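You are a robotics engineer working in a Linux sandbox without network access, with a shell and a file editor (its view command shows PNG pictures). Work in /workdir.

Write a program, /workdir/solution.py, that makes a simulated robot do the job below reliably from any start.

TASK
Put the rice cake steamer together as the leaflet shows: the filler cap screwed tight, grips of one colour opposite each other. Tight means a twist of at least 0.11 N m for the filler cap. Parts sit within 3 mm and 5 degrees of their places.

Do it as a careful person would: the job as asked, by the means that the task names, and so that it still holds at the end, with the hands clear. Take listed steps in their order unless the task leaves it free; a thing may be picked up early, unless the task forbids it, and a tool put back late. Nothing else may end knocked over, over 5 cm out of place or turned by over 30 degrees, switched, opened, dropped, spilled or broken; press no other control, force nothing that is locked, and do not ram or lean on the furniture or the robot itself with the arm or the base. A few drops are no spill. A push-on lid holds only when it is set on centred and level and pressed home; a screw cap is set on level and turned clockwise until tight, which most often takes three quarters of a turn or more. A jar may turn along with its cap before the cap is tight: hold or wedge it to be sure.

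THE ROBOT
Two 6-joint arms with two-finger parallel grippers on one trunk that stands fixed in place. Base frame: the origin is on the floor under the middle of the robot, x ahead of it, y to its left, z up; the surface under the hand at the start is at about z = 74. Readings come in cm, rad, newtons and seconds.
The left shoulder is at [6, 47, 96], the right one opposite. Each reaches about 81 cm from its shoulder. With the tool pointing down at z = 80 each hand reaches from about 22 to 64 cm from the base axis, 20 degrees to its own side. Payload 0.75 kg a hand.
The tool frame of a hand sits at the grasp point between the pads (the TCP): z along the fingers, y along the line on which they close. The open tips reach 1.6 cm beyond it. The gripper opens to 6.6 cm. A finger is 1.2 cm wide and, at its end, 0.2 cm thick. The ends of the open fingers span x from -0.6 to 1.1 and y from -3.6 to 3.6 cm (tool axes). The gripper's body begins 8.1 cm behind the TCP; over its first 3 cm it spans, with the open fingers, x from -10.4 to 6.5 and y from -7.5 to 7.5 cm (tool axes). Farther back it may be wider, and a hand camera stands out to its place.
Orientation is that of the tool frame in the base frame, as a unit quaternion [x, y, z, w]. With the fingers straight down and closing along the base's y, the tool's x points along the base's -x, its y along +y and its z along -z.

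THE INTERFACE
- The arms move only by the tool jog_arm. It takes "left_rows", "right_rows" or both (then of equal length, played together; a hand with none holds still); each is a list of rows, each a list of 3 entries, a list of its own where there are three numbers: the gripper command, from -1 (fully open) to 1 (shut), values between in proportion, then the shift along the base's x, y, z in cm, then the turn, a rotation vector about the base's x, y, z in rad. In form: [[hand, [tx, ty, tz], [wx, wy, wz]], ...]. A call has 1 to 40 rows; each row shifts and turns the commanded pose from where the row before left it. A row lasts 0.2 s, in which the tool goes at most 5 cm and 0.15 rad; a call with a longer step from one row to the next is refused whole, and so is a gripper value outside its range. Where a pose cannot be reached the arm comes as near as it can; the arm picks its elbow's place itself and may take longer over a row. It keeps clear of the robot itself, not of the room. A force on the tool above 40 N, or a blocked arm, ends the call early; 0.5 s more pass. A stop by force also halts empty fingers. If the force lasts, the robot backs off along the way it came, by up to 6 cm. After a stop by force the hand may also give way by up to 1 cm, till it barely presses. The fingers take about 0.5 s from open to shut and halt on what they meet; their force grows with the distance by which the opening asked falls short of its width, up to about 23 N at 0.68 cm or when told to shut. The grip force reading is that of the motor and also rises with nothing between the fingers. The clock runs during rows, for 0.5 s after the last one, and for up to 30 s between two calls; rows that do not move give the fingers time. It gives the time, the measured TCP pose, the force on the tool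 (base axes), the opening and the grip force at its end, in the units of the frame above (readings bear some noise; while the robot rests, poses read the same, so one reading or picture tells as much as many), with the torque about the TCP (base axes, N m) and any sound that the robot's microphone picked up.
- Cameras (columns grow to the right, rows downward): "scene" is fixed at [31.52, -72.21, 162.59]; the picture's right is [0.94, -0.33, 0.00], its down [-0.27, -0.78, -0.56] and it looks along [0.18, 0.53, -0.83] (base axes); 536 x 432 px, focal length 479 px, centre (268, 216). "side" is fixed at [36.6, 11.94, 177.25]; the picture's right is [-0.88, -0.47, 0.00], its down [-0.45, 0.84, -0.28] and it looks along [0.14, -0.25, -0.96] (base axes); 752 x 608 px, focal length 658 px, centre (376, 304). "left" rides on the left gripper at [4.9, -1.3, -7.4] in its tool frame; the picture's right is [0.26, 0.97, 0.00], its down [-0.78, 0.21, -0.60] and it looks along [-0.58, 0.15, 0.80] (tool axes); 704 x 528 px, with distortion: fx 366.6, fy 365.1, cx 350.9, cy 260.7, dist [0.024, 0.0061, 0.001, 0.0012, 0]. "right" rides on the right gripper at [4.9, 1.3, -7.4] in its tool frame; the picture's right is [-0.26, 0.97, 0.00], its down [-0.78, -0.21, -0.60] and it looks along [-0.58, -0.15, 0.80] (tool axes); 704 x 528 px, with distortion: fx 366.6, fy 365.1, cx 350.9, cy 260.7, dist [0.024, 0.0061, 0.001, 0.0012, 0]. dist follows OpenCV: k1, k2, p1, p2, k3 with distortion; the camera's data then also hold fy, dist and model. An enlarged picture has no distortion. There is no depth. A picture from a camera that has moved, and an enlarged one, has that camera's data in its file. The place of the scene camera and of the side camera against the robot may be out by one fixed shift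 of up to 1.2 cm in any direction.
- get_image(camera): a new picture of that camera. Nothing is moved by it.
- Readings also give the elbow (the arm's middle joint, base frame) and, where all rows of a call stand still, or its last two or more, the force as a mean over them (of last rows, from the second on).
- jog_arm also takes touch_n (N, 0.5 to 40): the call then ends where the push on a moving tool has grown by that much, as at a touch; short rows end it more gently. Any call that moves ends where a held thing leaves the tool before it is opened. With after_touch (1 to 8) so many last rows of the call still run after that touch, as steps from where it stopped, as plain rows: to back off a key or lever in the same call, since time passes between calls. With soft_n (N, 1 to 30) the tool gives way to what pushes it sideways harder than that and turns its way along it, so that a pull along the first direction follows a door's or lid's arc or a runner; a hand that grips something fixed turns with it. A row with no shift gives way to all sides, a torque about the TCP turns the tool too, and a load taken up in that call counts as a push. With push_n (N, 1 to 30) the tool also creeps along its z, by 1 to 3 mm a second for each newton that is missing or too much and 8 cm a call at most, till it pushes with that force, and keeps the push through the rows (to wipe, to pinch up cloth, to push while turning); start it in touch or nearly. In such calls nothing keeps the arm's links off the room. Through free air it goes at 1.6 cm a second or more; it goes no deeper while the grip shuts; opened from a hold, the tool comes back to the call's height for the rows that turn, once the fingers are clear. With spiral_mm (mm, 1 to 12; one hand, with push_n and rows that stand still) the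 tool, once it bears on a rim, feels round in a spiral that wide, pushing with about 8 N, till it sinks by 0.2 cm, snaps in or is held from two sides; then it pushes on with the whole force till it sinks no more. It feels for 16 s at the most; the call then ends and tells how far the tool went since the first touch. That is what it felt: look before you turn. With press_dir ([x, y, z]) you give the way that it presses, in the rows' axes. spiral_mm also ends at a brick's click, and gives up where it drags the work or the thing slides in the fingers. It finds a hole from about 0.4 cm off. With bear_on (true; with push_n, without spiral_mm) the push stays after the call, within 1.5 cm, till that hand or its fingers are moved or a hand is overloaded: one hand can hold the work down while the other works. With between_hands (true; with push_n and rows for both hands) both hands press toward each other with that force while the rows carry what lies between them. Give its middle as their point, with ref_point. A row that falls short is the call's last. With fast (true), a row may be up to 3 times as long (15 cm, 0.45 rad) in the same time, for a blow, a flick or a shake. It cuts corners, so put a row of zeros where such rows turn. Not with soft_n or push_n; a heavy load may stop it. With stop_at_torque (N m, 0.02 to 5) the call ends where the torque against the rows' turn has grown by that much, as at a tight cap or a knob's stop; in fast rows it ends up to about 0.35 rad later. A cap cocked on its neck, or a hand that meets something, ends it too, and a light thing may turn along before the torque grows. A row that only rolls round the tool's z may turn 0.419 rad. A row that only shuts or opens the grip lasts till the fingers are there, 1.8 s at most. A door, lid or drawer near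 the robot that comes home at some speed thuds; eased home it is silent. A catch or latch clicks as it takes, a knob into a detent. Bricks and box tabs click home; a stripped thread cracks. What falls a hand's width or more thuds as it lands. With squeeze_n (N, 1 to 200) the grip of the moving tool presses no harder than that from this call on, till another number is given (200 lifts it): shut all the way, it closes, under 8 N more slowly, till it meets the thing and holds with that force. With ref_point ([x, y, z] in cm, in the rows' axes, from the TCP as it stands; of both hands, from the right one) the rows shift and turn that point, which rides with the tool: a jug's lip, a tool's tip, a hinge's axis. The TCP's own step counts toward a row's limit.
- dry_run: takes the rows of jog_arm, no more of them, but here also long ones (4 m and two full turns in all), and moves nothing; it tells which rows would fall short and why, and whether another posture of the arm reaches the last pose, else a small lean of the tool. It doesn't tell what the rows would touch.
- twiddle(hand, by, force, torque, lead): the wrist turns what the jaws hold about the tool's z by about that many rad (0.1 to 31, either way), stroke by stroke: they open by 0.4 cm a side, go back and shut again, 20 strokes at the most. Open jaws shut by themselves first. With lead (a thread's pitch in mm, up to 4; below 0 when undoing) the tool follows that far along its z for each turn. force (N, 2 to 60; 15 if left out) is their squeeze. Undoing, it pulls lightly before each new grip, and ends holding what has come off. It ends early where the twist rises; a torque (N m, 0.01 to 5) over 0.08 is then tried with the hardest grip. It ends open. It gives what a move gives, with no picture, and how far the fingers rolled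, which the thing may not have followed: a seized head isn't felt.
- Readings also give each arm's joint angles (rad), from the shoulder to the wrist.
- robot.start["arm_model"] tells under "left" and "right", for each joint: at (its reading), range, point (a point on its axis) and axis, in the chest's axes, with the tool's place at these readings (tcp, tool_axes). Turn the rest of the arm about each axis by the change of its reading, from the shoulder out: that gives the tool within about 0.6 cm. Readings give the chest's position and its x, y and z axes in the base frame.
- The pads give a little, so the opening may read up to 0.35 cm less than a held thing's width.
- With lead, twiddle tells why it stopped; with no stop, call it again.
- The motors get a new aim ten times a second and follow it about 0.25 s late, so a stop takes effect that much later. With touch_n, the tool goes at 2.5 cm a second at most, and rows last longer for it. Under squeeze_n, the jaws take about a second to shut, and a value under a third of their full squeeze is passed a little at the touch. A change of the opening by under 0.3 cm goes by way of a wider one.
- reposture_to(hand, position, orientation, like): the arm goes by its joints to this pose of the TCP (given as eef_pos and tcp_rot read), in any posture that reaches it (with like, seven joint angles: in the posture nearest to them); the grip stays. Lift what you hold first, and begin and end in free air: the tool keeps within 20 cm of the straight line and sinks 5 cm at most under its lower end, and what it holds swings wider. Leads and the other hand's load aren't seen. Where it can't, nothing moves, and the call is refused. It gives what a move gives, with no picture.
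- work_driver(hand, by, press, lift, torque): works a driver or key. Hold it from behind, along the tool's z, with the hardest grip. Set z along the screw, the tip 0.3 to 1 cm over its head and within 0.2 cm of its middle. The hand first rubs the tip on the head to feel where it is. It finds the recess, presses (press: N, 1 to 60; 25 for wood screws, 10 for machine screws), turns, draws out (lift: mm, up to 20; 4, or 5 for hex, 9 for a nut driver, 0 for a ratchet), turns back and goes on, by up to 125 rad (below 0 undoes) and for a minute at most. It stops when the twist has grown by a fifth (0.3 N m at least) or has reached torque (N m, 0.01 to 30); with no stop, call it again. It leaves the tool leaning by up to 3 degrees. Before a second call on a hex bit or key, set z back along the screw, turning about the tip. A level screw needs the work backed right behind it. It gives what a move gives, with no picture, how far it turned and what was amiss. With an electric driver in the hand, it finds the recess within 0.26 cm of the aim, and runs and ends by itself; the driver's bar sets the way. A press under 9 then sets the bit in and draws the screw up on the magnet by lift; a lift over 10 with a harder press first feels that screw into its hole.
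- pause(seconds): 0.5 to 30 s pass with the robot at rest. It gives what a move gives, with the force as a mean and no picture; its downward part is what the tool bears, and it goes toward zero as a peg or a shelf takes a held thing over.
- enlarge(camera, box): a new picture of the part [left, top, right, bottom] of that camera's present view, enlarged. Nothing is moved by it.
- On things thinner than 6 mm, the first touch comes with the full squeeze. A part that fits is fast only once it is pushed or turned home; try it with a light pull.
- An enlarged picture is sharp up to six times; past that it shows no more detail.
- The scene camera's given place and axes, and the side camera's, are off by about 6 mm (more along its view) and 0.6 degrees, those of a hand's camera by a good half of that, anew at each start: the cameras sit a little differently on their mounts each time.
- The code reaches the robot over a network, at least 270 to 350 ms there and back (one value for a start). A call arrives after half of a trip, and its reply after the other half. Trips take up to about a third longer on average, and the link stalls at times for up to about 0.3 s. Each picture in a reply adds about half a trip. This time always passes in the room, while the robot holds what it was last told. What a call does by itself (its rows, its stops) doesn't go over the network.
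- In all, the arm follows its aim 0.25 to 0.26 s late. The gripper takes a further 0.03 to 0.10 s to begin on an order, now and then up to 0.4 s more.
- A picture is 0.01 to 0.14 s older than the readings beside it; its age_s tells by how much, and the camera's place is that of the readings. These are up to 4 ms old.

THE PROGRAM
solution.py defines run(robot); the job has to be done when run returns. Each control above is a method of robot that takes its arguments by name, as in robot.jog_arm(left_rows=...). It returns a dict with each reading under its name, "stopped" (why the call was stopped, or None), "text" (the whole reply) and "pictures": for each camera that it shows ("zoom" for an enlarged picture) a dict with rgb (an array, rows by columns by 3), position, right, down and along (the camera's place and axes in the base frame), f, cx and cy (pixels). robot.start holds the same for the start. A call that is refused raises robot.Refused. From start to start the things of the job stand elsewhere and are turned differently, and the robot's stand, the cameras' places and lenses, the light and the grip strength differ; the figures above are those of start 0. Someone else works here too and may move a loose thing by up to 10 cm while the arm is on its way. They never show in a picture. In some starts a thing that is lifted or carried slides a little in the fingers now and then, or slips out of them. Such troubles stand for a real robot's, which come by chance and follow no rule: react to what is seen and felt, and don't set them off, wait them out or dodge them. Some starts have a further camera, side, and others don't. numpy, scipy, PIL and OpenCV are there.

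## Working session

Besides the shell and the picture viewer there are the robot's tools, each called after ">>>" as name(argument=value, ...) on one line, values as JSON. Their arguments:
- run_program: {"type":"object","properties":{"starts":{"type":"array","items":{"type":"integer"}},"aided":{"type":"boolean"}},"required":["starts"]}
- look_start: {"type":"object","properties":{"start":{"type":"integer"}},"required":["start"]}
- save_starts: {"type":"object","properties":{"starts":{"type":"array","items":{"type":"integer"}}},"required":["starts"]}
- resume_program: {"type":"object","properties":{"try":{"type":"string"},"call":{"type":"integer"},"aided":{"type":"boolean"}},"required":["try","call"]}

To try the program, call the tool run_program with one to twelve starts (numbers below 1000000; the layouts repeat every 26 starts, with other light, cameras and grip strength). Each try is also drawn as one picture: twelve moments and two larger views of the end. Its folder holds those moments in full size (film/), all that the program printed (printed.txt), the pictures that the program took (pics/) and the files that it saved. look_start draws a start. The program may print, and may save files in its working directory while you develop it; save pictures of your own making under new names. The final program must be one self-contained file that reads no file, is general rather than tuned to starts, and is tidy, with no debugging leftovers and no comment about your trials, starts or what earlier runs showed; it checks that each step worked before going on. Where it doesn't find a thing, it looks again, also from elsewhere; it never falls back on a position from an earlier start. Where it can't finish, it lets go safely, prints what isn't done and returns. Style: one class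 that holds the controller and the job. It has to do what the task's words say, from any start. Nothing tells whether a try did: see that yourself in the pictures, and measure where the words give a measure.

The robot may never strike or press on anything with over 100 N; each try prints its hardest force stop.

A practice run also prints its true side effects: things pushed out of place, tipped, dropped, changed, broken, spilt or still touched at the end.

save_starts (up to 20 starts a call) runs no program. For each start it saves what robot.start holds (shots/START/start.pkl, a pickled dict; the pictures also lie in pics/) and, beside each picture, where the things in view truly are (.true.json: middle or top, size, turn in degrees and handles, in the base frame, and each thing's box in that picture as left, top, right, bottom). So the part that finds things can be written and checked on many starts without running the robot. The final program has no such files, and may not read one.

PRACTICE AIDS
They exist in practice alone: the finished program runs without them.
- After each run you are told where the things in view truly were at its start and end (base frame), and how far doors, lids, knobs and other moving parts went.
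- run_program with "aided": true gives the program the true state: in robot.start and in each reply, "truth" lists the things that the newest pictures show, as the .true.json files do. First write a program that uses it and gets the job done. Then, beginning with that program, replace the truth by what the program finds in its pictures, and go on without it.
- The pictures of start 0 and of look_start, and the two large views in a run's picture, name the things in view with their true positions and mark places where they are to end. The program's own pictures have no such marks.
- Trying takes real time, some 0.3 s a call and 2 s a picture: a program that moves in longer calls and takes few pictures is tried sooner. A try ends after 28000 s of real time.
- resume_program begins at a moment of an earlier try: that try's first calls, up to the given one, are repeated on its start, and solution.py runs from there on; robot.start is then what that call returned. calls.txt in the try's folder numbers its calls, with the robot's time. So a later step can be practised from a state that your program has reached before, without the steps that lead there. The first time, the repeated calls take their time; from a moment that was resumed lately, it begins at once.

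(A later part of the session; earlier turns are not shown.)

```bash
cd /workdir && sed -n 1,470p src/c_ctrl.py
```

```text
class Steamer:
    """The controller and the job. The right hand assembles; the left one hands things over.

    A step that does not work raises RuntimeError; the job then goes on from what is seen.
    """

    def __init__(self, robot):
        self.robot = robot
        self.state = robot.start
        self.things, self.seats, self.routes = [], [], None
        self.fixtures = [(0.0, 0.0, -9, 1.0, 0.0)]
        self.left, self.right = self.arms = [self.set_up_arm(name) for name in ('left', 'right')]

    def set_up_arm(self, name):
        ideal = make_arm(self.state['arm_model'][name], np.array(self.state['chest position']))
        p, R = self.reading(name)
        eye, axes = camera_of(self.state['pictures'][name])
        ideal.mount = R.T @ (eye - p), R.T @ axes
        arm = altered(ideal, name=name, ideal=ideal, q=inverse(ideal, p, R), lag=np.zeros(6), grip=-1.0,
                      hold=None, parked=False, balance=np.ones(3))
        set_errors(arm, 0 * ERROR_SPREAD)
        self.infer_aim(arm)
        return arm

    # ------------------------------------------------------------ moving

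    def reading(self, name):
        return np.array(self.state[name + '_eef_pos']), Rotation.from_quat(self.state[name + '_tcp_rot']).as_matrix()

    def pose(self, arm):
        """Where the tool really is."""
        return forward(arm, arm.q)

    def held_foot(self, arm):
        p, R = self.pose(arm)
        return p + R @ arm.hold.foot

    def borne(self, arm):
        """The upward force on the tool."""
        return self.state[arm.name + '_contact_force'][2]

    def opening(self, arm):
        return self.state[arm.name + '_opening']

    def infer_aim(self, arm):
        """The commanded pose that goes with the readings and the friction taken up."""
        sag, band = droop(arm.ideal, arm.q)
        arm.aim = forward(arm.ideal, arm.q - sag + arm.lag * band)

    def jog(self, arm, steps, **options):
        """Plays (shift, twist) steps. Only a stop that the options ask for is no setback."""
        rows = [[arm.grip, list(map(float, shift)), list(map(float, twist))] for shift, twist in steps]
        arm.parked = False
        for first in range(0, len(rows), 40):
            self.state = self.robot.jog_arm(**{arm.name + '_rows': rows[first:first + 40]}, **options)
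            arm.q = inverse(arm.ideal, *self.reading(arm.name))
            if self.state['stopped'] or options:
                arm.lag = np.zeros(6)
                self.infer_aim(arm)
            if arm.hold and self.opening(arm) < SHAPES[arm.hold.thing.kind].width - 1.2:
                self.lose_hold(arm)
            if self.state['stopped'] and not options:
                raise RuntimeError(f"the {arm.name} arm was stopped: {self.state['stopped']}")

    def follow(self, arm, path, touching=False):
        """Runs through the poses, one to a row, taking up each joint's friction ahead of time."""
        steps, aim, joints, lag, turned = [], arm.aim, arm.q, arm.lag, arm.q
        for p, R in path:
            wanted = inverse(arm, p, R)
            moves = abs(wanted - joints) > 0.0006
            way = np.where(moves, np.sign(wanted - joints), lag)
            turned = np.where(way * lag < 0, joints, turned)
            lag, joints = way, np.where(moves, wanted, joints)
            sag, band = droop(arm.ideal, joints)
            command = joints - sag + lag * band
            p, R = forward(arm.ideal, command)
            shift, twist = p - aim[0], rotvec(R @ aim[1].T)
            parts = int(max(norm(shift) / 4.9, norm(twist) / 0.147)) + 1
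            steps += [(shift / parts, twist / parts)] * parts
            aim = p, R
        self.jog(arm, steps + [STILL])
        if touching:
            arm.aim, arm.lag = aim, lag
        else:
            travelled = (arm.q - turned) * lag > 0.004
            arm.lag = np.where(travelled, np.sign(lag), np.clip((command + sag - arm.q) / band, -1, 1))
            self.infer_aim(arm)

    def line(self, arm, start, end, step):
        """Poses along a straight line, turning with the arm's bearing, slower at both ends."""
        (p0, R0), (p1, R1) = start, end
        swings = [bearing(turn(2, -bearing(p - arm.shoulder) - np.pi / 2) @ R[:, 1]) for p, R in (start, end)]
        lean0, lean1 = (turn(2, -bearing(p - arm.shoulder) - swing) @ R for (p, R), swing in zip((start, end), swings))
        twist = rotvec(lean1 @ lean0.T)
        angle = abs(swings[1] - swings[0]) + norm(twist)
        count = int(max(norm(p1 - p0) / step, angle / 0.11, norm(rotvec(R1 @ R0.T)) / 0.11)) + 1
        weights = np.r_[0.5, np.ones(count - 1), 0.5] if count > 2 else np.ones(count)
        poses = []
        for share in np.cumsum(weights) / weights.sum():
            p = p0 + share * (p1 - p0)
            R = turn(2, bearing(p - arm.shoulder) + np.interp(share, (0, 1), swings)) @ rot(share * twist) @ lean0
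            poses.append((within_reach(arm, p, R), R))
        return poses

    def glide(self, arm, p, R, step=1.0, touching=False):
        self.follow(arm, self.line(arm, self.pose(arm), (p, R), step), touching)

    def rise(self, arm, by, step=1.0):
        p, R = self.pose(arm)
        self.glide(arm, p + by * UP, R, step)

    def steer(self, arm, offset, goal, step=0.3, within=np.inf):
        """Lowers a point that rides with the tool onto goal, in steps corrected from the readings.

        Shoulder and elbow have much play, so they never turn back; the wrist makes up for them.
        False if something holds the tool up short of it.
        """
        def miss():
            p, R = self.pose(arm)
            return np.r_[goal - p - R @ offset, rotvec(axes @ R.T)]

        axes, band, slope = self.pose(arm)[1], droop(arm.ideal, arm.q)[1], jacobian(arm, arm.q, offset)
        sinks = np.linalg.solve(slope, np.r_[-UP, 0 * UP]) * HEAVY_JOINTS
        bounds = np.where(sinks > 0, 0, -np.inf), np.where(sinks < 0, 0, np.inf)
        weights, owed, spare = np.array([1, 1, 1, 3, 3, 1.0]), 0.0, 3
        for _ in range(40):
            wanted, before = miss(), arm.q
            if wanted[2] > -0.08 and (not spare or norm(wanted[:2]) < within):
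                return True
            spare -= wanted[2] > -0.08
            wanted[:3] = np.clip(wanted[:3], [-0.4, -0.4, -step], [0.4, 0.4, 0.0])
            change = optimize.lsq_linear(weights[:, None] * slope, weights * wanted, bounds, method='bvls').x
            light = ~HEAVY_JOINTS & (abs(change) * norm(weights[:, None] * slope, axis=0) > 0.02)
            change = change * (light | HEAVY_JOINTS) + 0.8 * light * (np.sign(change) - arm.lag) * band
            p, R = forward(arm.ideal, inverse(arm.ideal, *arm.aim) + change)
            self.jog(arm, [((p - arm.aim[0]) / 2, rotvec(R @ arm.aim[1].T) / 2)] * 2 + [STILL])
            moved = arm.q - before
            arm.lag = np.where((moved * change > 0) & (abs(moved) > 0.001), np.sign(change),
                               np.clip(arm.lag + (change - moved) / band, -1, 1))
            arm.aim, owed = (p, R), max(owed + slope[2] @ moved - wanted[2], 0.0)
            if self.borne(arm) > (6.5 if owed > 0.4 else 14.0):
                break
        return miss()[2] > -0.35

    def wiggle(self, arm, goal):
        """Lowers the held part toward goal while the wrist circles, so that it slips off a rim that it meets."""
        band, slope = droop(arm.ideal, arm.q)[1], jacobian(arm, arm.q, arm.hold.foot)
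        way, wrist = goal - self.held_foot(arm), slice(3, 5)
        start, sink = inverse(arm.ideal, *arm.aim), np.linalg.solve(slope, np.r_[way, 0 * UP])
        start[wrist] -= (arm.lag * band)[wrist]
        circle = ring(1.0, 0, 6)[:, :2] * (WIGGLE / norm(slope[:2, wrist], axis=0) + band[wrist])
        circles = max(round(-way[2] / SINK_PER_CIRCLE), 2)
        joints = np.linspace(start, start + sink, 6 * circles + 1)
        joints[:-1, wrist] += np.tile(circle, (circles, 1))
        aims = [arm.aim] + [forward(arm.ideal, q) for q in joints]
        self.jog(arm, [(b[0] - a[0], rotvec(b[1] @ a[1].T)) for a, b in zip(aims, aims[1:])] + [STILL])
        arm.aim, arm.lag[wrist] = aims[-1], 0

    def travel(self, arm, p, R):
        """Goes to a pose by the lowest way that clears everything."""
        other = self.left if arm is self.right else self.right
        if not other.parked and apart(p, other.shoulder) < apart(p, arm.shoulder) + 50:
            self.park(other)
        ends = self.pose(arm), (p, R)
        solids, outline = self.solids(), hand_outline(self.opening(arm))
        needed = [min(self.room(arm, *end, solids, outline).min(), 2.5) - 0.1 for end in ends]
        best = None
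        for height, inward in sorted(((z, d) for z in np.arange(min(ends[0][0][2], p[2]), 118, 2.0) for d in (0, 10)),
                                     key=sum):
            tops = [(within_reach(arm, np.r_[at[:2], max(at[2], height)], axes), axes) for at, axes in ends]
            middle = [(at - inward * heading(bearing(at - arm.shoulder)), axes) for at, axes in tops if inward]
            corners = [ends[0], tops[0], *middle, tops[1], ends[1]]
            legs = [(a, b) for a, b in zip(corners, corners[1:]) if norm(a[0] - b[0]) > 0.01 or a[1] is not b[1]]
            spare = min(self.room(arm, at, axes, solids, outline).min()
                        - min(2.5, *(need + 0.4 * apart(at, end[0]) for need, end in zip(needed, ends)))
                        for leg in legs for at, axes in self.line(arm, *leg, 1.5))
            if best is None or spare > best[0]:
                best = spare, legs
            if spare > 0:
                break
        self.follow(arm, [pose for leg in best[1] for pose in self.line(arm, *leg, 2.2 if arm.hold else 3.0)])

    def park(self, arm):
        azimuth = -0.15 * np.sign(arm.shoulder[1])
        arm.parked = True
        self.travel(arm, np.r_[(arm.shoulder + 28 * heading(azimuth))[:2], 104], orient(azimuth))
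        arm.parked = True

    def set_fingers(self, arm, opening):
        arm.grip = float(np.clip(1 - 2 * opening / FULL_OPENING, -1, 1))
        self.jog(arm, [STILL])

    # ------------------------------------------------------------ planning

    def loose(self):
        return [thing for thing in self.things if thing.seat is None and thing.kind != 'pot']

    def solids(self, *without):
        """Everything that stands about, as upright cylinders."""
        absent = [arm.hold.thing for arm in self.arms if arm.hold] + list(without)
        present = [t for t in self.things if not t.lost and not any(t is other for other in absent)]
        return np.array([s for t in present for s in solids_of(t)] + self.fixtures)

    def room(self, arm, p, R, solids, outline, carried=True):
        """The gap between the arm, with what it holds, and each solid."""
        wrist, elbow = p - arm.hand * R[:, 2], elbow_of(arm, inverse(arm, p, R))
        points = [outline @ R.T + p, np.linspace(wrist, elbow, 12) - 4.5 * UP]
        if arm.hold and carried:
            points.append(p + (arm.hold.foot + underside(arm.hold.thing.kind) @ arm.hold.axes.T) @ R.T)
        return gaps(np.vstack(points), solids)

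    def grasp_pose(self, kind, foot, azimuth, tilt):
        shape, R = SHAPES[kind], orient(azimuth, tilt)
        height = shape.tip + (FINGER_END - shape.pad) * np.cos(tilt) + FINGER_HEEL * np.sin(tilt)
        return foot + height * UP - shape.pad * R[:, 2], R

    def best_azimuth(self, arm, kind, foot, tilt, solids, lift, play):
        """The cheapest way to have the open fingers about a part at foot, and lift higher: (cost, azimuth)."""
        outline = hand_outline(SHAPES[kind].width + play)
        best = np.inf, None
        for swing in np.radians(sorted(range(-108, 109, 12), key=abs)):
            azimuth = bearing(foot - arm.shoulder) + swing
            p, R = self.grasp_pose(kind, foot, azimuth, tilt)
            cost = abs(swing) * (0.3 + 2 * tilt) + max(strain(arm, p, R), strain(arm, p + lift * UP, R))
            if cost >= best[0]:
                continue
            room = np.minimum(*(self.room(arm, p + z * UP, R, solids, outline, False) for z in (0, lift)))
            cost += 1.5 * (np.clip(1.6 - room, 0, None) ** 2).sum()
            if room.min() > 0.05 and cost < best[0]:
                best = cost, azimuth
        return best

    def plan_carry(self, arm, thing, spots, tilts, lift=4.0):
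        """The best of the spots to bring a thing to, with the hand's tilt and its azimuths at both ends."""
        best, around = Record(cost=np.inf), self.solids()
        for tilt in np.radians(tilts):
            awkward = 4 * tilt ** 2 + 1.5 * thing.tried.count((arm.name, tilt))
            if spots and spots[0].cost + awkward < best.cost:
                first, azimuth = self.best_azimuth(arm, thing.kind, thing.p, tilt, around, 4.0, PLAY_TO_TAKE)
                reach = STRETCH + arm.hand * np.sin(tilt)
                for spot in [spot for spot in spots if reach - 36 < apart(spot.foot, arm.shoulder) < reach][:40]:
                    effort = first + awkward
                    if spot.cost + effort < best.cost:
                        solids = self.solids(thing, *spot.blockers)
                        more, final = self.best_azimuth(arm, thing.kind, spot.foot, tilt, solids, lift, PLAY_TO_LEAVE)
                        if spot.cost + effort + more < best.cost:
                            best = altered(spot, cost=spot.cost + effort + more, effort=effort + more + 3,
                                           thing=thing, arm=arm, tilt=tilt, azimuth=azimuth, final=final)
        return best if best.cost < np.inf else None

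    def spots_for(self, thing, stops=(), reserved=()):
        """Places on the table for a thing, off the pot's way through the stops and the reserved places, best first.

        For a disc they may have small parts on them, which then have to go first.
        """
        radius = SHAPES[thing.kind].radius
        inset = min(radius + 2, 7)
        feet = level_grid(self.table[0] + inset, self.table[1] - inset, 2.0, TABLE)
        small = [t for t in self.loose() if radius > 5 > SHAPES[t.kind].radius and t.kind != 'tube']
        blocks = np.array([apart(feet, t.p) < berth(t) for t in small]).reshape(-1, len(feet))
        solids = self.solids(thing, *small)
        gap = (apart(feet[:, None], solids[:, :2]) - solids[:, 3] - radius
               - np.clip(solids[:, 4] - TABLE - 6, 0, 12) / 4).min(1)
        for a, b in [*zip([self.pot.p, *stops], stops), *zip(reserved, reserved)]:
            gap = np.minimum(gap, off_segment(feet, a, b) - berth(thing) + 0.8)
        if stops:
            gap[self.shaded(thing, feet, stops[-1])] = 0
        cost = np.interp(apart(feet, self.right.shoulder), *COST_OF_REACH) + 0.02 * apart(feet, thing.p)
        cost += 0.4 * np.clip(4 - gap, 0, None) + 2.5 * blocks.sum(0)
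        if radius < 5 and not self.lid.seat:
            cost += 0.15 * np.clip(18 - apart(feet, MIDDLE), 0, None)
        return [Record(foot=feet[k], cost=cost[k], seat=None, blockers=[t for t, b in zip(small, blocks[:, k]) if b])
                for k in np.argsort(cost) if gap[k] > 1.5]

    def shaded(self, thing, place, pot):
        """Whether the pot would stand on a small part's place, or where the hand leans in to reach it."""
        out = apart(place, self.right.shoulder)[..., None]
        lean = np.clip(out - 55, 0, 10) * (SHAPES[thing.kind].radius < 5)
        return off_segment(pot, place, place + (self.right.shoulder - place) * lean / out) < berth(thing)

    def in_the_way(self, thing, a, b):
        """Whether a thing hinders the pot on the legs from a to b."""
        passing = np.minimum(berth(thing), apart(thing.p, a) - 0.3)
        return (off_segment(thing.p, a, b) < passing) | (apart(thing.p, b) < berth(thing))

    def plan_hop(self, thing, limit=np.inf, reserved=()):
        """How to set a thing down within limit of the right shoulder, or else first something that is in its way.

        If it cannot get off the pot's way at once, it first comes nearer.
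        """
        early, late = self.routes
        nearer = min(limit, max(apart(thing.p, self.right.shoulder) - 4, 0))
        for stops, within in ((early + late * (thing is not self.guard), limit), (early, limit), ([], nearer)):
            spots = [spot for spot in self.spots_for(thing, stops, reserved)
                     if apart(spot.foot, thing.p) > 4 and apart(spot.foot, self.right.shoulder) < within]
            plan = cheapest(self.plan_carry(arm, thing, spots, HOP_TILTS) for arm in self.arms)
            if plan:
                return self.plan_hop(plan.blockers[0], reserved=[plan.foot]) if plan.blockers else plan
        return None

    def plan_install(self, thing, seat):
        """How the right hand brings a thing to its seat, letting go as low as the hand can get."""
        tilts = (0,) if thing.kind == 'cap' else INSTALL_TILTS
        for drop in (0.5, 2.0, 3.5) if thing.kind == 'grip' else (0.0,):
            spot = Record(foot=self.foot_of(seat) + drop * UP, cost=0.0, seat=seat, blockers=[])
            plan = self.plan_carry(self.right, thing, [spot], tilts, seat.entry + 1.6 - drop)
            if plan:
                return plan
        return None

    def plan_drag(self, goal):
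        """The arm and the tool poses that slide the pot to goal with shut fingers.

        They pull inside its leading wall, or for a short way push outside the trailing one.
        """
        shape, start, outline = SHAPES['pot'], self.pot.p, hand_outline(0.0)
        way, solids = (goal - start) / apart(goal, start), self.solids(self.pot, *self.placed())
        walls = (shape.bore, -shape.radius) if apart(goal, start) < LONGEST_PUSH + 2 else (shape.bore,)
        plans = []
        for arm, wall, tilt in product(self.arms, walls, np.radians(HOP_TILTS)):
            poses, cost = [], 2 + tilt ** 2 + (wall < 0)
            for middle, slack in ((start, 1.2), (goal, 0.0)):
                R = orient(bearing(middle + wall * way - arm.shoulder), tilt)
                finger = np.linspace(outline[:12], outline[36:48], 20).reshape(-1, 3) @ R.T
                lift = shape.height - HOOK_DEPTH - finger[:, 2].min()
                lead = (finger[finger[:, 2] + lift < shape.height] @ way).max()
                poses.append((middle + (wall - lead - slack) * way + lift * UP, R))
                over_rim = gaps(outline[60:] @ R.T + poses[-1][0], np.array(solids_of(altered(self.pot, p=middle))))
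                cost += strain(arm, *poses[-1]) + 10 * max(0.7 - over_rim[0], 0)
            if cost < np.inf:
                room = min(self.room(arm, *pose, solids, outline).min() for pose in self.line(arm, *poses, 3.0))
                cost += 10 * max(1.0 - room, 0)
                plans.append(Record(thing=self.pot, foot=goal, seat=None, cost=cost, effort=cost, arm=arm,
                                    poses=poses, way=way))
        return cheapest(plans)

    def routes_from(self, start, reach, things, count):
        """Some different routes, as lists of stops, that bring the pot within reach of the right shoulder."""
        radius = SHAPES['pot'].radius
        pegs = np.array([solid for solid in self.fixtures if solid[4] == PEG_TOP])
        nodes = level_grid(self.table[0] + radius - 2, self.table[1] - radius + 1, 2.0, TABLE)
        nodes = np.vstack([start, nodes[nodes[:, 1] < start[1] + 4]])
        a, b = nodes[:, None], nodes[None]
        way = (b - a) / (apart(a, b)[..., None] + 1e-6)
        pull, push = (np.min([np.maximum(*(apart(end + wall * way, arm.shoulder) for end in (a, b)))
                              for arm in self.arms], 0) for wall in (6.5, -12.0))
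        out = np.where(apart(a, b) < LONGEST_PUSH, np.minimum(pull, np.maximum(push, 66)), pull)
        cost = 2 + 0.03 * apart(a, b) + np.where(out < 69.5, 0.3 * np.clip(out - 63, 0, None), np.inf)
        for peg in pegs:
            cost[off_segment(peg[:2], a[..., :2], b[..., :2]) < min(radius + 4, apart(start, peg) - 0.1)] = np.inf
        for thing in things:
            cost += self.in_the_way(thing, a, b) * (3.0 if thing.kind in ('lid', 'guard') else 2.0)
        total, previous = dijkstra(np.where(np.isfinite(cost), cost, 0), indices=0, return_predecessors=True)
        total += np.interp(apart(nodes, self.right.shoulder) - reach, (-20, -10, -5, -2, 0, 0.1), (8, 0, 0, 1, 3, 99))
        if reach == WORK_REACH:
            total += 0.5 * np.clip(15 - apart(nodes[:, None], pegs).min(1), 0, None)
            total += 0.4 * np.clip(28 - apart(nodes, MIDDLE), 0, None)
        while count and total.min() < 99:
            route = [int(total.argmin())]
            total[apart(nodes, nodes[route[0]]) < 5], count = np.inf, count - 1
            while route[-1]:
                route.append(previous[route[-1]])
            yield list(nodes[route[-2::-1]])

    def choose_routes(self):
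        """Picks the pot's way to where the guard can go in, and on to where the work is done."""
        things = [thing for thing in self.loose() if thing.kind != 'tube']
        others, least = [thing for thing in things if thing is not self.guard], np.inf
        self.routes = [], []
        if not self.lid.seat:
            for early in [[]] if self.guard.seat else self.routes_from(self.pot.p, GUARD_REACH, things, 8):
                for late in self.routes_from([self.pot.p, *early][-1], WORK_REACH, others, 3):
                    effort = self.rehearse((early, late), least)
                    if effort < least:
                        least, self.routes = effort, (early, late)

    def rehearse(self, routes, bound):
        """The effort for the rest of the job by these routes, worked out on a copy of the map."""
        twin, effort = copy(self), 0.0
        twin.things, twin.seats, twin.pot, twin.guard, twin.lid, twin.routes = deepcopy(
            (self.things, self.seats, self.pot, self.guard, self.lid, routes))
        while twin.next_seat():
            move = twin.next_move()
            waiting = len(twin.seats) - len(twin.placed())
            if move is None or effort + 4 * waiting > min(bound, 250):
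                return 250 + waiting
            effort += move.effort
            twin.book(move)
        return effort

    def next_move(self):
        """The next pull at the pot, hop of a part or step of the leaflet; None if there is no way on."""
        early, late = self.routes
        route = early or (late if self.guard.seat else [])
        if route:
            for thing in sorted(self.loose(), key=lambda t: (SHAPES[t.kind].radius > 5, t.p[0])):
                if thing.kind != 'tube' and (self.in_the_way(thing, self.pot.p, route[0])
                                             or len(early + late) == 1 and self.shaded(thing, thing.p, route[0])):
                    return self.plan_hop(thing)
            return self.plan_drag(route[0])
        seat = self.next_seat()
        things = [t for t in self.loose() if t.kind == seat.kind and t.colour == seat.colour]
        things.sort(key=lambda t: (apart(t.p, self.foot_of(seat)) > 2,
                                   apart(t.p, self.pot.p if t.kind == 'tube' else self.right.shoulder)))
        moves = chain((self.plan_install(thing, seat) for thing in things),
                      (self.plan_hop(thing, max(apart(thing.p, self.right.shoulder) - 4, 58)) for thing in things))
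        return next(filter(None, moves), None)

    def book(self, move):
        """Enters a move into the map."""
        move.thing.p, move.thing.tried = move.foot, []
        if move.thing is self.pot:
            next(filter(None, self.routes)).pop(0)
        else:
            move.thing.axes = turn(2, bearing(move.thing.axes[:, 0]) + move.final - move.azimuth)
        self.set_seat(move.thing, move.seat)

    # ------------------------------------------------------------ looking

    def look(self, arm):
        picture = self.robot.get_image(camera=arm.name)['pictures'][arm.name]
        arm.view = make_view(arm, picture, self.opening(arm))
        arm.q = arm.view.q
        return arm.view

    def viewpoint(self, arm, thing, poses):
        """Of the tool poses, the best to see a thing from, past the fingers and what they hold; early ones win ties."""
        solids, outline = self.solids(thing), hand_outline(self.opening(arm))
        around, marks = self.solids(), marks_of(thing)
        places = thing.p + np.vstack([0 * UP, ring(0.6, 0, 4)])
        best = None
        for rank, (p, R) in enumerate(poses):
            p = within_reach(arm, p, R)
            view = altered(arm.view, eye=p + R @ arm.mount[0], axes=R @ arm.mount[1])
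            seen = match(view, marks, places, thing.axes, 0.3, 6, solids)[1].mean()
            merit = min(seen, 0.9) - 0.004 * rank - max(1.2 - self.room(arm, p, R, around, outline).min(), 0)
            if best is None or merit > best[0]:
                best = merit, p, R
        return best[1:]

    def locate(self, view, thing, within):
        """Measures a thing that stands near its known place; false if it is not there."""
        perched = thing.p[2] > TABLE + 2 and not thing.seat
        pose = measure(view, thing, within, self.solids(thing), rise=0.2 * perched)
        if pose.score < 0.35 or pose.share < 0.45 or pose.seen < 0.2:
            return False
        thing.p, thing.axes = pose.p, pose.axes
        self.restack()
        return True

    def confirm(self, arm, thing, within):
        """Looks at a thing from where the hand is; a thing that is not there has to be searched for."""
        if not self.locate(self.look(arm), thing, within):
            thing.lost = True
            raise RuntimeError(f'the {thing.kind} is not where it was')

    def overlook(self, arm, place, views):
        """Pictures of a place from poses given as (how far short of it, height, swing, tilt)."""
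        arm.grip, azimuth = -1.0, bearing(place - arm.shoulder)
        for back, height, swing, tilt in views:
            R = orient(azimuth + swing, tilt)
            p = np.r_[(place - back * heading(azimuth))[:2], height]
            self.travel(arm, within_reach(arm, p + 1.5 * heading(azimuth), R) - 1.5 * heading(azimuth), R)
            yield self.look(arm)

    def sweep(self):
        """Pictures of the whole table from both hands."""
        views = []
```

```bash
cd /workdir && sed -n 471,944p src/c_ctrl.py
```

```text
        for arm in self.arms:
            inward = -np.sign(arm.shoulder[1])
            arm.grip = -1.0
            for reach, height, *angles in SURVEY:
                angle, swing, tilt = np.radians(angles) * [inward, inward, 1]
                if arm is self.right or angles[0] > 0:
                    p, R = np.r_[(arm.shoulder + reach * heading(angle))[:2], height], orient(angle + swing, tilt)
                    self.travel(arm, within_reach(arm, p, R), R)
                    views.append(self.look(arm))
            arm.balance = white_balance([view for view in views if view.arm is arm])
        return views

    def survey(self):
        """Finds all parts and the table's edges, and calibrates both arms on what they see."""
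        views, sightings = self.sweep(), []
        for kind, colour, _ in PARTS:
            sort, places = make_thing(kind, colour, None), starting_places(kind)
            for view in views if SHAPES[kind].radius < 5 else ():
                for found in detect(view, sort, places[apart(places, view.eye) < 62], 0.72 if kind == 'seal' else 0.55):
                    sightings += sightings_of(view, sort, found.p) if found.seen > 0.8 else []
        calibrate(self.arms, views, [s for s in sightings if s.label.startswith(('cap', 'grip'))], (6, 4, 3, 2))
        if calibrate(self.arms, views, sightings, (2, 1, 0.5, 0.3, 0.2)) > 0.35:
            raise RuntimeError('the views of the table do not agree')
        self.things = []
        for kind, colour, count in PARTS:
            places, solids = starting_places(kind), self.solids()
            clear = (apart(places[:, None], solids) - solids[:, 3]).min(1) > SHAPES[kind].radius - 0.6
            places = find(views, make_thing(kind, colour, None), places[clear], count, solids)
            if len(places) < count:
                raise RuntimeError(f'only {len(places)} of {count} found: {colour or ""} {kind}')
            self.things += [make_thing(kind, colour, p) for p in places]
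        self.pot, self.guard, self.lid = (next(t for t in self.things if t.kind == k) for k in ('pot', 'guard', 'lid'))
        overview = list(views)
        for arm, disc in ((self.right, self.guard), (self.left, self.lid)):
            views += self.overlook(arm, disc.p, CLOSE_UPS)
            views += self.overlook(arm, self.pot.p, CLOSE_UPS[:1])
        self.refine(views)
        self.map_table(overview)

    def refine(self, views):
        """Calibrates on the parts' outlines, and places each part by the view that shows it best."""
        sightings, best = [], []
        for thing in self.things:
            solids, shown = self.solids(thing), []
            for view in views:
                if apart(thing.p, view.eye) < 55 and match(
                        view, marks_of(thing, False), thing.p[None], thing.axes, 0.3, solids=solids)[1][0] > 0.7:
                    pose = measure(view, thing, 1.2, solids, rise=0.5)
                    if pose.share > 0.65 and pose.score > 0.4:
                        sightings += sightings_of(view, thing, pose.p, pose.axes)
                        shown.append((pose.share * pose.seen / norm(pose.p - view.eye), view))
            best.append(max(shown, key=lambda entry: entry[0], default=(0, None))[1])
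        calibrate(self.arms, views, sightings, (0.5, 0.3, 0.15, 0.08))
        for thing, view in zip(self.things, best):
            if view:
                self.locate(view, thing, 1.2)

    def map_table(self, views):
        """The table's usable corners, and the rack and the wall as fixed solids."""
        low = np.min([t.p[:2] - SHAPES[t.kind].radius for t in self.things], 0)
        high = np.max([t.p[:2] + SHAPES[t.kind].radius for t in self.things], 0)
        x, y, _ = np.eye(3)
        along_x, along_y = np.arange(2, 24.0)[:, None] * x, np.arange(0, high[1] - low[1])[:, None] * y
        corner = np.r_[low, TABLE]
        front = low[0] - min(table_edge(views, corner, -x, along_y), 8)
        left = high[1] + table_edge(views, np.r_[low[0], high[1], TABLE], y, along_x)
        right = max(low[1] - min(table_edge(views, corner, -y, along_x), 25), min(left - TABLE_WIDTH, low[1]))
        self.table = np.array([[front, right], [max(self.pot.p[0] + SHAPES['pot'].radius + 2, LEAFLET_EDGE), left]])
        pegs = np.array(sorted((t.p for t in self.things if t.kind == 'tube'), key=lambda p: p[1]))
        overhang = (pegs[-1] - pegs[0]) / 12
        board = np.linspace(pegs[0] - overhang, pegs[-1] + overhang, 8)
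        self.fixtures = ([(p[0], p[1], -9, 3.0, TABLE + RACK_BOARD) for p in board]
                         + [(p[0], p[1], -9, 0.95, PEG_TOP) for p in pegs] + [(55, left + 500, -9, 500, 200)])

    def search(self, thing):
        """Finds a lost thing again: in its seat, around its last place, or on the whole table."""
        seat = self.next_seat()
        if thing.kind == seat.kind and not thing.seat and apart(thing.p, self.foot_of(seat)) < 2.5:
            if self.inspect(self.right, thing, seat) and thing.kind == 'cap':
                self.set_seat(thing, None)  # only the twist tells whether it is tight
        arm = min(self.arms, key=lambda arm: apart(thing.p, arm.shoulder))
        solids = self.solids(self.pot, *self.placed()) if thing is self.pot or thing.seat else self.solids()
        for scope in (16, 40, 160):
            if not thing.lost:
                return
            views = list(self.overlook(arm, thing.p, OVERLOOKS)) if scope < 100 else self.sweep()
            places = resting_places(thing.kind, solids, np.maximum(thing.p[:2] - scope, self.table[0]),
                                    np.minimum(thing.p[:2] + scope, (FIELD[1][0], self.table[1, 1])))
            if thing.seat:
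                places[:, 2] = thing.p[2]
            for place in find(views, thing, places, 1, solids):
                thing.p, thing.lost = place, False
                self.restack()
            arm = self.right
        if thing.lost:
            raise LookupError(f'the {thing.kind} is nowhere to be seen')

    # ------------------------------------------------------------ handling

    def held_pose(self, arm, foot, azimuth):
        """The tool pose that has the held part upright with its foot at foot."""
        R = orient(azimuth, arm.hold.tilt)
        R = rot(np.cross(R @ arm.hold.axes[:, 2], UP)) @ R
        return foot - R @ arm.hold.foot, R

    def lose_hold(self, arm):
        thing = arm.hold.thing
        thing.p, thing.lost = np.r_[self.held_foot(arm)[:2], TABLE], True
        arm.hold = None
        raise RuntimeError(f'the {thing.kind} has left the fingers')

    def check_hold(self, arm):
        """Measures how the part sits in the fingers. Gives the picture, with the part masked."""
        view, hold = self.look(arm), arm.hold
        pose = measure_held(view, hold.thing, hold)
        hold.sure = pose.share > 0.45
        if hold.sure:
            hold.foot, hold.axes = view.R.T @ (pose.p - view.p), view.R.T @ pose.axes
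        shape = SHAPES[hold.thing.kind]
        outline = np.vstack([ring(shape.radius, z, 24) for z in (0, shape.height if shape.radius < 5 else 1)])
        cover(view, project(view, view.p + (hold.foot + outline @ hold.axes.T) @ view.R.T), 4)
        return view

    def grasp(self, plan):
        """Closes the fingers on a thing that the hand is over."""
        arm, thing, shape = plan.arm, plan.thing, SHAPES[plan.thing.kind]
        arm.grip = 1 - 2 * (shape.width + PLAY_TO_TAKE) / FULL_OPENING
        self.glide(arm, *self.grasp_pose(thing.kind, thing.p + hover(thing) * UP, plan.azimuth, plan.tilt), 1.2)
        self.confirm(arm, thing, 0.8)
        p, R = self.grasp_pose(thing.kind, thing.p, plan.azimuth, plan.tilt)
        self.glide(arm, p + 0.9 * UP, R, 0.8)
        reached = self.steer(arm, 0 * UP, p, 0.45, 0.1)
        if reached:
            self.set_fingers(arm, 0)
        if not reached or not -0.45 < self.opening(arm) - shape.width < (1.1 if thing.kind == 'lid' else 0.25):
            thing.lost = True
            raise RuntimeError(f'the fingers missed the {thing.kind}')

    def pick(self, plan):
        arm, thing, start = plan.arm, plan.thing, plan.thing.p
        p, R = self.grasp_pose(thing.kind, start + (hover(thing) + 3) * UP, plan.azimuth, plan.tilt)
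        arm.grip = -1.0
        self.travel(arm, within_reach(arm, p - 3 * R[:, 2], R), R)
        self.confirm(arm, thing, 3.0)
        if apart(thing.p, start) > 1.2:
            raise RuntimeError(f'the {thing.kind} has moved')
        thing.tried.append((arm.name, plan.tilt))
        self.grasp(plan)
        p, R = self.pose(arm)
        arm.hold = Record(thing=thing, tilt=plan.tilt, azimuth=plan.azimuth, foot=R.T @ (thing.p - p) * [1, 0, 1],
                          axes=R.T @ thing.axes, sure=False,
                          origin=altered(plan, foot=thing.p, final=plan.azimuth, seat=None))
        self.lift_clear(arm)
        self.check_hold(arm)

    def lift_clear(self, arm):
        """Lifts the held part straight off what it stands on or in."""
        foot, around = self.held_foot(arm), self.solids()
        around = around[apart(around, foot) < around[:, 3] + SHAPES[arm.hold.thing.kind].radius - 0.3]
        self.rise(arm, max(around[:, 4].max(initial=0) + 1.2 - foot[2], 2.5), 0.7)

    def let_go(self, arm):
        arm.hold = None
        self.set_fingers(arm, self.opening(arm) + 0.15 + PLAY_TO_LEAVE)

    def put_down(self, plan):
        arm, thing = plan.arm, plan.arm.hold.thing
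        shape = SHAPES[thing.kind]
        self.travel(arm, *self.held_pose(arm, plan.foot + 2.5 * UP, plan.final))
        self.check_hold(arm)
        self.glide(arm, *self.held_pose(arm, plan.foot + 0.8 * UP, plan.final), 0.8)
        self.steer(arm, arm.hold.foot, plan.foot - 0.05 * UP, 0.4)
        self.let_go(arm)
        self.book(plan)
        self.rise(arm, min(shape.height - shape.tip, 3) + 3)
        self.set_fingers(arm, FULL_OPENING)
        thing.lost = not self.locate(self.look(arm), thing, 1.5)

    def drag(self, plan):
        arm, start, goal = plan.arm, self.pot.p, plan.foot
        if not self.locate(next(self.overlook(arm, start, OVERLOOKS)), self.pot, 3.0):
            self.pot.lost = True
        if self.pot.lost or apart(self.pot.p, start) > 1.5:
            raise RuntimeError('the pot has moved')
        plan = self.plan_drag(goal) or plan
        arm, ((p, R), end) = plan.arm, plan.poses
        arm.grip = 1.0
        self.travel(arm, within_reach(arm, p + (HOOK_DEPTH + 3) * UP, R), R)
        self.glide(arm, p, R, 0.8)
        self.glide(arm, *end, 0.9, touching=True)
        self.book(plan)
        self.glide(arm, end[0] - 1.8 * plan.way, end[1])
        self.rise(arm, HOOK_DEPTH + 3)
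        if not self.locate(next(self.overlook(arm, goal, OVERLOOKS)), self.pot, 4.0):
            self.pot.lost = True

    # ------------------------------------------------------------ the job

    def lay_out_seats(self):
        """The leaflet's steps in order. A seat lies on a base; a part enters it so far above its foot."""
        def seat(kind, base, offset, entry, colour=None):
            return Record(kind=kind, colour=colour, base=base, offset=offset, entry=entry, part=None)

        pot, nozzle, feet = SHAPES['pot'].height, SHAPES['nozzle'].height, ring(NOZZLE_CIRCLE, LID_PLATE, 4)
        ring_height = SHAPES['seal'].height
        self.seats = [seat('guard', self.pot, LEDGE * UP, pot - LEDGE), seat('lid', self.pot, (pot - SPIGOT) * UP, SPIGOT),
                      seat('cap', self.lid, FLANGE_TOP * UP, NECK_TOP - FLANGE_TOP)]
        self.seats += [seat('seal', self.lid, foot, nozzle) for foot in feet]
        self.seats += [seat('tube', self.lid, foot + ring_height * UP, nozzle - ring_height) for foot in feet]
        self.seats += [seat('grip', self.lid, foot + ring_height * UP, SHAPES['tube'].height, colour)
                       for foot, colour in zip(feet, ('green', 'purple') * 2)]

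    def foot_of(self, seat):
        return seat.base.p + seat.base.axes @ seat.offset

    def placed(self):
        return [seat.part for seat in self.seats if seat.part]

    def set_seat(self, thing, seat):
        """Enters into the map in which seat a thing is, if in any."""
        if thing.seat:
            thing.seat.part = None
        if seat:
            seat.part, thing.p = thing, self.foot_of(seat)
        thing.seat = seat
        self.lid.load = sum(part.seat.base is self.lid for part in self.placed())
        self.restack()

    def restack(self):
        """Moves the parts that are in place along with the pot or the lid."""
        if self.seats and self.lid.seat:
            self.pot.p = np.r_[self.lid.p[:2], TABLE]
        for thing in self.placed():
            thing.p = self.foot_of(thing.seat)

    def guide_of(self, seat):
        """What a small part is lowered onto."""
        foot = self.foot_of(seat)
        if seat.kind == 'grip':
            return min((t for t in self.placed() if t.kind == 'tube'), key=lambda t: apart(t.p, foot))
        return make_thing('neck' if seat.kind == 'cap' else 'nozzle', None, np.r_[foot[:2], self.lid.p[2] + LID_PLATE])

    def sight_pot(self, plan):
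        """Measures the pot from just above the pose in which a disc will go in."""
        arm = plan.arm
        p, R = self.grasp_pose('guard', self.pot.p + 18 * UP, plan.final, plan.tilt)
        arm.grip = -1.0
        self.travel(arm, within_reach(arm, p - 3 * heading(plan.final), R), R)
        self.confirm(arm, self.pot, 2.0)

    def sight_guide(self, arm, seat, azimuth):
        """Measures the top of the nozzle, neck or tube in one picture with the held part."""
        guide = self.guide_of(seat)
        top = guide.p + SHAPES[guide.kind].height * UP
        out, side = heading(azimuth), heading(azimuth + np.pi / 2)
        shifts = [z * UP + x * out + y * side for z in (2.5, 4, 6) for x in (1.5, 0, 3, -2) for y in (0, 3, -3)]
        poses = [self.held_pose(arm, top + shift, azimuth) for shift in shifts]
        for _ in range(2):
            p, R = self.viewpoint(arm, guide, poses)
            self.travel(arm, p, R)
            view = self.check_hold(arm)
            for within, least in ((0.45, 0.55), (1.5, 0.7)):
                pose = measure(view, guide, within, self.solids(guide), lean=0.03 * (guide.kind == 'tube'))
                if pose.score > 0.35 and pose.share > least and pose.seen > least - 0.15:
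                    return pose.p + SHAPES[guide.kind].height * pose.axes[:, 2]
            poses = [other for other in poses if apart(other[0], p) > 2.5]
        self.lid.lost = True
        raise RuntimeError(f'the {guide.kind} is not where it was')

    def enter(self, arm, seat, azimuth):
        """Brings the held part's foot just into its seat; false if it catches."""
        small = seat.base is self.lid
        if small:
            mouth = self.sight_guide(arm, seat, azimuth)
        else:
            mouth = self.foot_of(seat) + seat.entry * UP
            self.travel(arm, *self.held_pose(arm, mouth + 3 * UP, azimuth))
            self.check_hold(arm)
        self.glide(arm, *self.held_pose(arm, mouth + 2.1 * UP, azimuth), 0.8)
        self.glide(arm, *self.held_pose(arm, mouth + 1.4 * UP, azimuth), 0.35)
        self.check_hold(arm)
        if not arm.hold.sure or (arm.view.R @ arm.hold.axes)[2, 2] < np.cos(0.05):
            return False
        if not self.steer(arm, arm.hold.foot, mouth + 0.35 * UP, 0.3, 0.12):
            return False
        goal = mouth - (CAP_START + 0.15 if seat.kind == 'cap' else 1.0) * UP
        for _ in range(3):
            if self.held_foot(arm)[2] > goal[2] + 0.25 and self.borne(arm) < 8:
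                self.wiggle(arm, goal)
        if seat.kind == 'cap':
            return True  # the thread holds from here on: a lifted cap would take the lid along
        upright = (self.check_hold(arm).R @ arm.hold.axes)[2, 2] > np.cos(0.15 if small else 0.035)
        return arm.hold.sure and upright and self.held_foot(arm)[2] < mouth[2] - 0.55

    def insert(self, plan, azimuth):
        """Takes a part and brings it down to its seat, or the cap to the start of its thread."""
        arm, thing, seat = plan.arm, plan.thing, plan.seat
        if seat.base is self.pot:
            self.sight_pot(plan)
        self.pick(plan)
        for _ in range(3):
            if self.enter(arm, seat, azimuth):
                break
            self.rise(arm, 2.5, 0.6)
        else:
            raise RuntimeError(f'the {thing.kind} does not go in')
        p, R = self.pose(arm)
        thing.p = self.held_foot(arm)
        goal = np.r_[(self.foot_of(seat) if thing.kind == 'grip' else thing.p)[:2], plan.foot[2]]
        if thing.p[2] > goal[2] + 1.0:
            self.glide(arm, p + goal - thing.p + 0.6 * UP, R, 0.5, touching=True)
        if thing.kind != 'cap':
            self.steer(arm, arm.hold.foot, goal + 0.05 * UP, 0.4)

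    def turn_cap(self, arm):
        """One stroke clockwise; true if the cap is tight. Pressing on it keeps the lid from turning along."""
        def twist():
            return -self.reading(arm.name)[1][:, 2] @ self.state[arm.name + '_torque']

        def roll(step, rows):
            return [(0 * UP, step * arm.aim[1][:, 2])] * rows

        self.jog(arm, roll((STROKE - arm.q[5]) / 40, 40), push_n=CAP_PUSH, stop_at_torque=0.12)
        if not self.state['stopped'] and twist() < TIGHT_TWIST:
            return False
        twists = []
        for _ in range(3):
            self.jog(arm, roll(0.04, 4) + [STILL] * 2, push_n=CAP_PUSH)
            twists.append(twist())
        return np.median(twists) > TIGHT_TWIST

    def screw_on(self, plan):
        """Sets the cap on the neck, unless it is there, and turns it, taking hold anew till it is tight."""
        arm, cap = plan.arm, plan.thing
        wound = altered(plan, azimuth=bearing(self.lid.p - arm.shoulder) + STROKE + arm.offsets[5])
        if apart(cap.p, self.lid.p) > 0.8:
            self.insert(plan, wound.azimuth)
        else:
            self.travel(arm, *self.grasp_pose('cap', cap.p + 5 * UP, wound.azimuth, 0.0))
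            self.grasp(wound)
        arm.hold = None
        for _ in range(7):
            if self.turn_cap(arm):
                return
            cap.p = np.r_[self.pose(arm)[0][:2], max(cap.p[2] - PITCH * STROKE / np.pi, plan.foot[2])]
            self.let_go(arm)
            self.rise(arm, hover(cap) + 1)
            self.grasp(wound)
        raise RuntimeError('the cap does not get tight')

    def install(self, plan):
        arm, thing = plan.arm, plan.thing
        if thing.kind == 'cap':
            self.screw_on(plan)
        else:
            self.insert(plan, plan.final)
        self.let_go(arm)
        self.book(plan)
        top = self.solids()[apart(self.solids(), thing.p) < 7, 4].max()
        self.rise(arm, top + 3 - self.pose(arm)[0][2])
        if not self.inspect(arm, thing, plan.seat):
            raise RuntimeError(f'the {thing.kind} does not sit in its place')

    def inspect(self, arm, thing, seat):
        """Whether a part is seen to sit in the seat. If it is not, it counts as loose, or as lost."""
        self.set_seat(thing, seat)
        azimuth, thing.lost = bearing(thing.p - arm.shoulder), False
        poses = [(np.r_[(thing.p - back * heading(azimuth + swing))[:2], z], orient(azimuth + swing))
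                 for z in (thing.p[2] + 11, 100) for back in (6, 10, 14) for swing in (0, 0.6, -0.6, 1.2, -1.2, 2, -2)]
        self.set_fingers(arm, FULL_OPENING)
        self.look(arm)
        misfit = None
        for _ in range(3):
            p, R = self.viewpoint(arm, thing, poses)
            self.travel(arm, p, R)
            view = self.look(arm)
            if thing is not self.lid:
                self.locate(view, seat.base, 1.0)
            pose = measure_seated(view, thing, seat.entry, self.solids(thing))
            if pose.share > 0.5 and pose.sits:
                if thing is self.lid:
                    self.locate(view, thing, 1.0)
                return True
            if pose.share > 0.5:
                misfit = pose
            poses = [other for other in poses if apart(other[0], p) > 5]
        self.set_seat(thing, None)
        thing.lost = misfit is None
        if misfit:
            thing.p, thing.axes = misfit.p, misfit.axes
        return False

    def next_seat(self):
        """The first open step; among like ones the farthest, so that no hand reaches over a tall part."""
        waiting = [seat for seat in self.seats if not seat.part]
        return max((seat for seat in waiting if seat.kind == waiting[0].kind),
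                   key=lambda seat: apart(self.foot_of(seat), self.right.shoulder), default=None)

    def advance(self):
        """Does the next thing that the state of the table calls for."""
        if not self.seats:
            self.survey()
            return self.lay_out_seats()
        for thing in self.things:
            if thing.lost:
                return self.search(thing)
        move = self.routes and self.next_move()
        if not move:
            self.choose_routes()
            move = self.next_move()
        if not move:
            raise LookupError(f'the {self.next_seat().kind} cannot be brought to its place')
        if move.thing is self.pot:
            self.drag(move)
        elif move.seat:
            self.install(move)
        else:
            self.pick(move)
            self.put_down(move)

    def set_aside(self, arm):
        """Puts what a hand holds down on the table."""
        thing, solids, plans = arm.hold.thing, self.solids(), []
        for spot in self.spots_for(thing):
            if not spot.blockers and len(plans) < 20:
                cost, final = self.best_azimuth(arm, thing.kind, spot.foot, arm.hold.tilt, solids, 4.0, 1.0)
                if cost < np.inf:
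                    plans.append(altered(spot, cost=spot.cost + cost, arm=arm, thing=thing, final=final,
                                         azimuth=arm.hold.azimuth))
        self.lift_clear(arm)
        self.put_down(cheapest(plans) or arm.hold.origin)

    def free_hand(self, arm):
        """Frees a hand after a setback. A part that has entered its seat stays there."""
        for _ in range(2):
            if arm.hold:
                seat, foot = self.next_seat(), self.held_foot(arm)
                if apart(foot, self.foot_of(seat)) > 0.8 or foot[2] > self.foot_of(seat)[2] + seat.entry + 0.1:
                    self.attempt(self.set_aside, arm)
        if arm.hold:
            arm.hold.thing.p, arm.hold.thing.lost = self.held_foot(arm), True
            arm.hold = None
        if not arm.parked:
            self.set_fingers(arm, max(self.opening(arm) + 1.5, 4.5))
            self.rise(arm, 4.0)

    def attempt(self, action, *arguments):
        """Whether the action went through without a setback."""
        try:
            action(*arguments)
        except (RuntimeError, self.robot.Refused) as setback:
            print(f'Setback: {setback}')
            return False
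        return True

    def work(self):
        setbacks = 0
        try:
            for _ in range(150):
                done = len(self.placed())
                if setbacks > 8 or (self.seats and not self.next_seat()):
                    break
                if not self.attempt(self.advance):
                    setbacks += 1
                    for arm in self.arms:
                        self.attempt(self.free_hand, arm)
                elif len(self.placed()) > done:
                    setbacks = 0
        except LookupError as reason:
            print(f'Cannot go on: {reason}')
        for arm in self.arms:
            self.attempt(self.park, arm)
        undone = [seat.kind for seat in self.seats if not seat.part] if self.seats else ['everything']
        print('Not done: ' + ', '.join(undone) if undone else 'The steamer is put together.')
```

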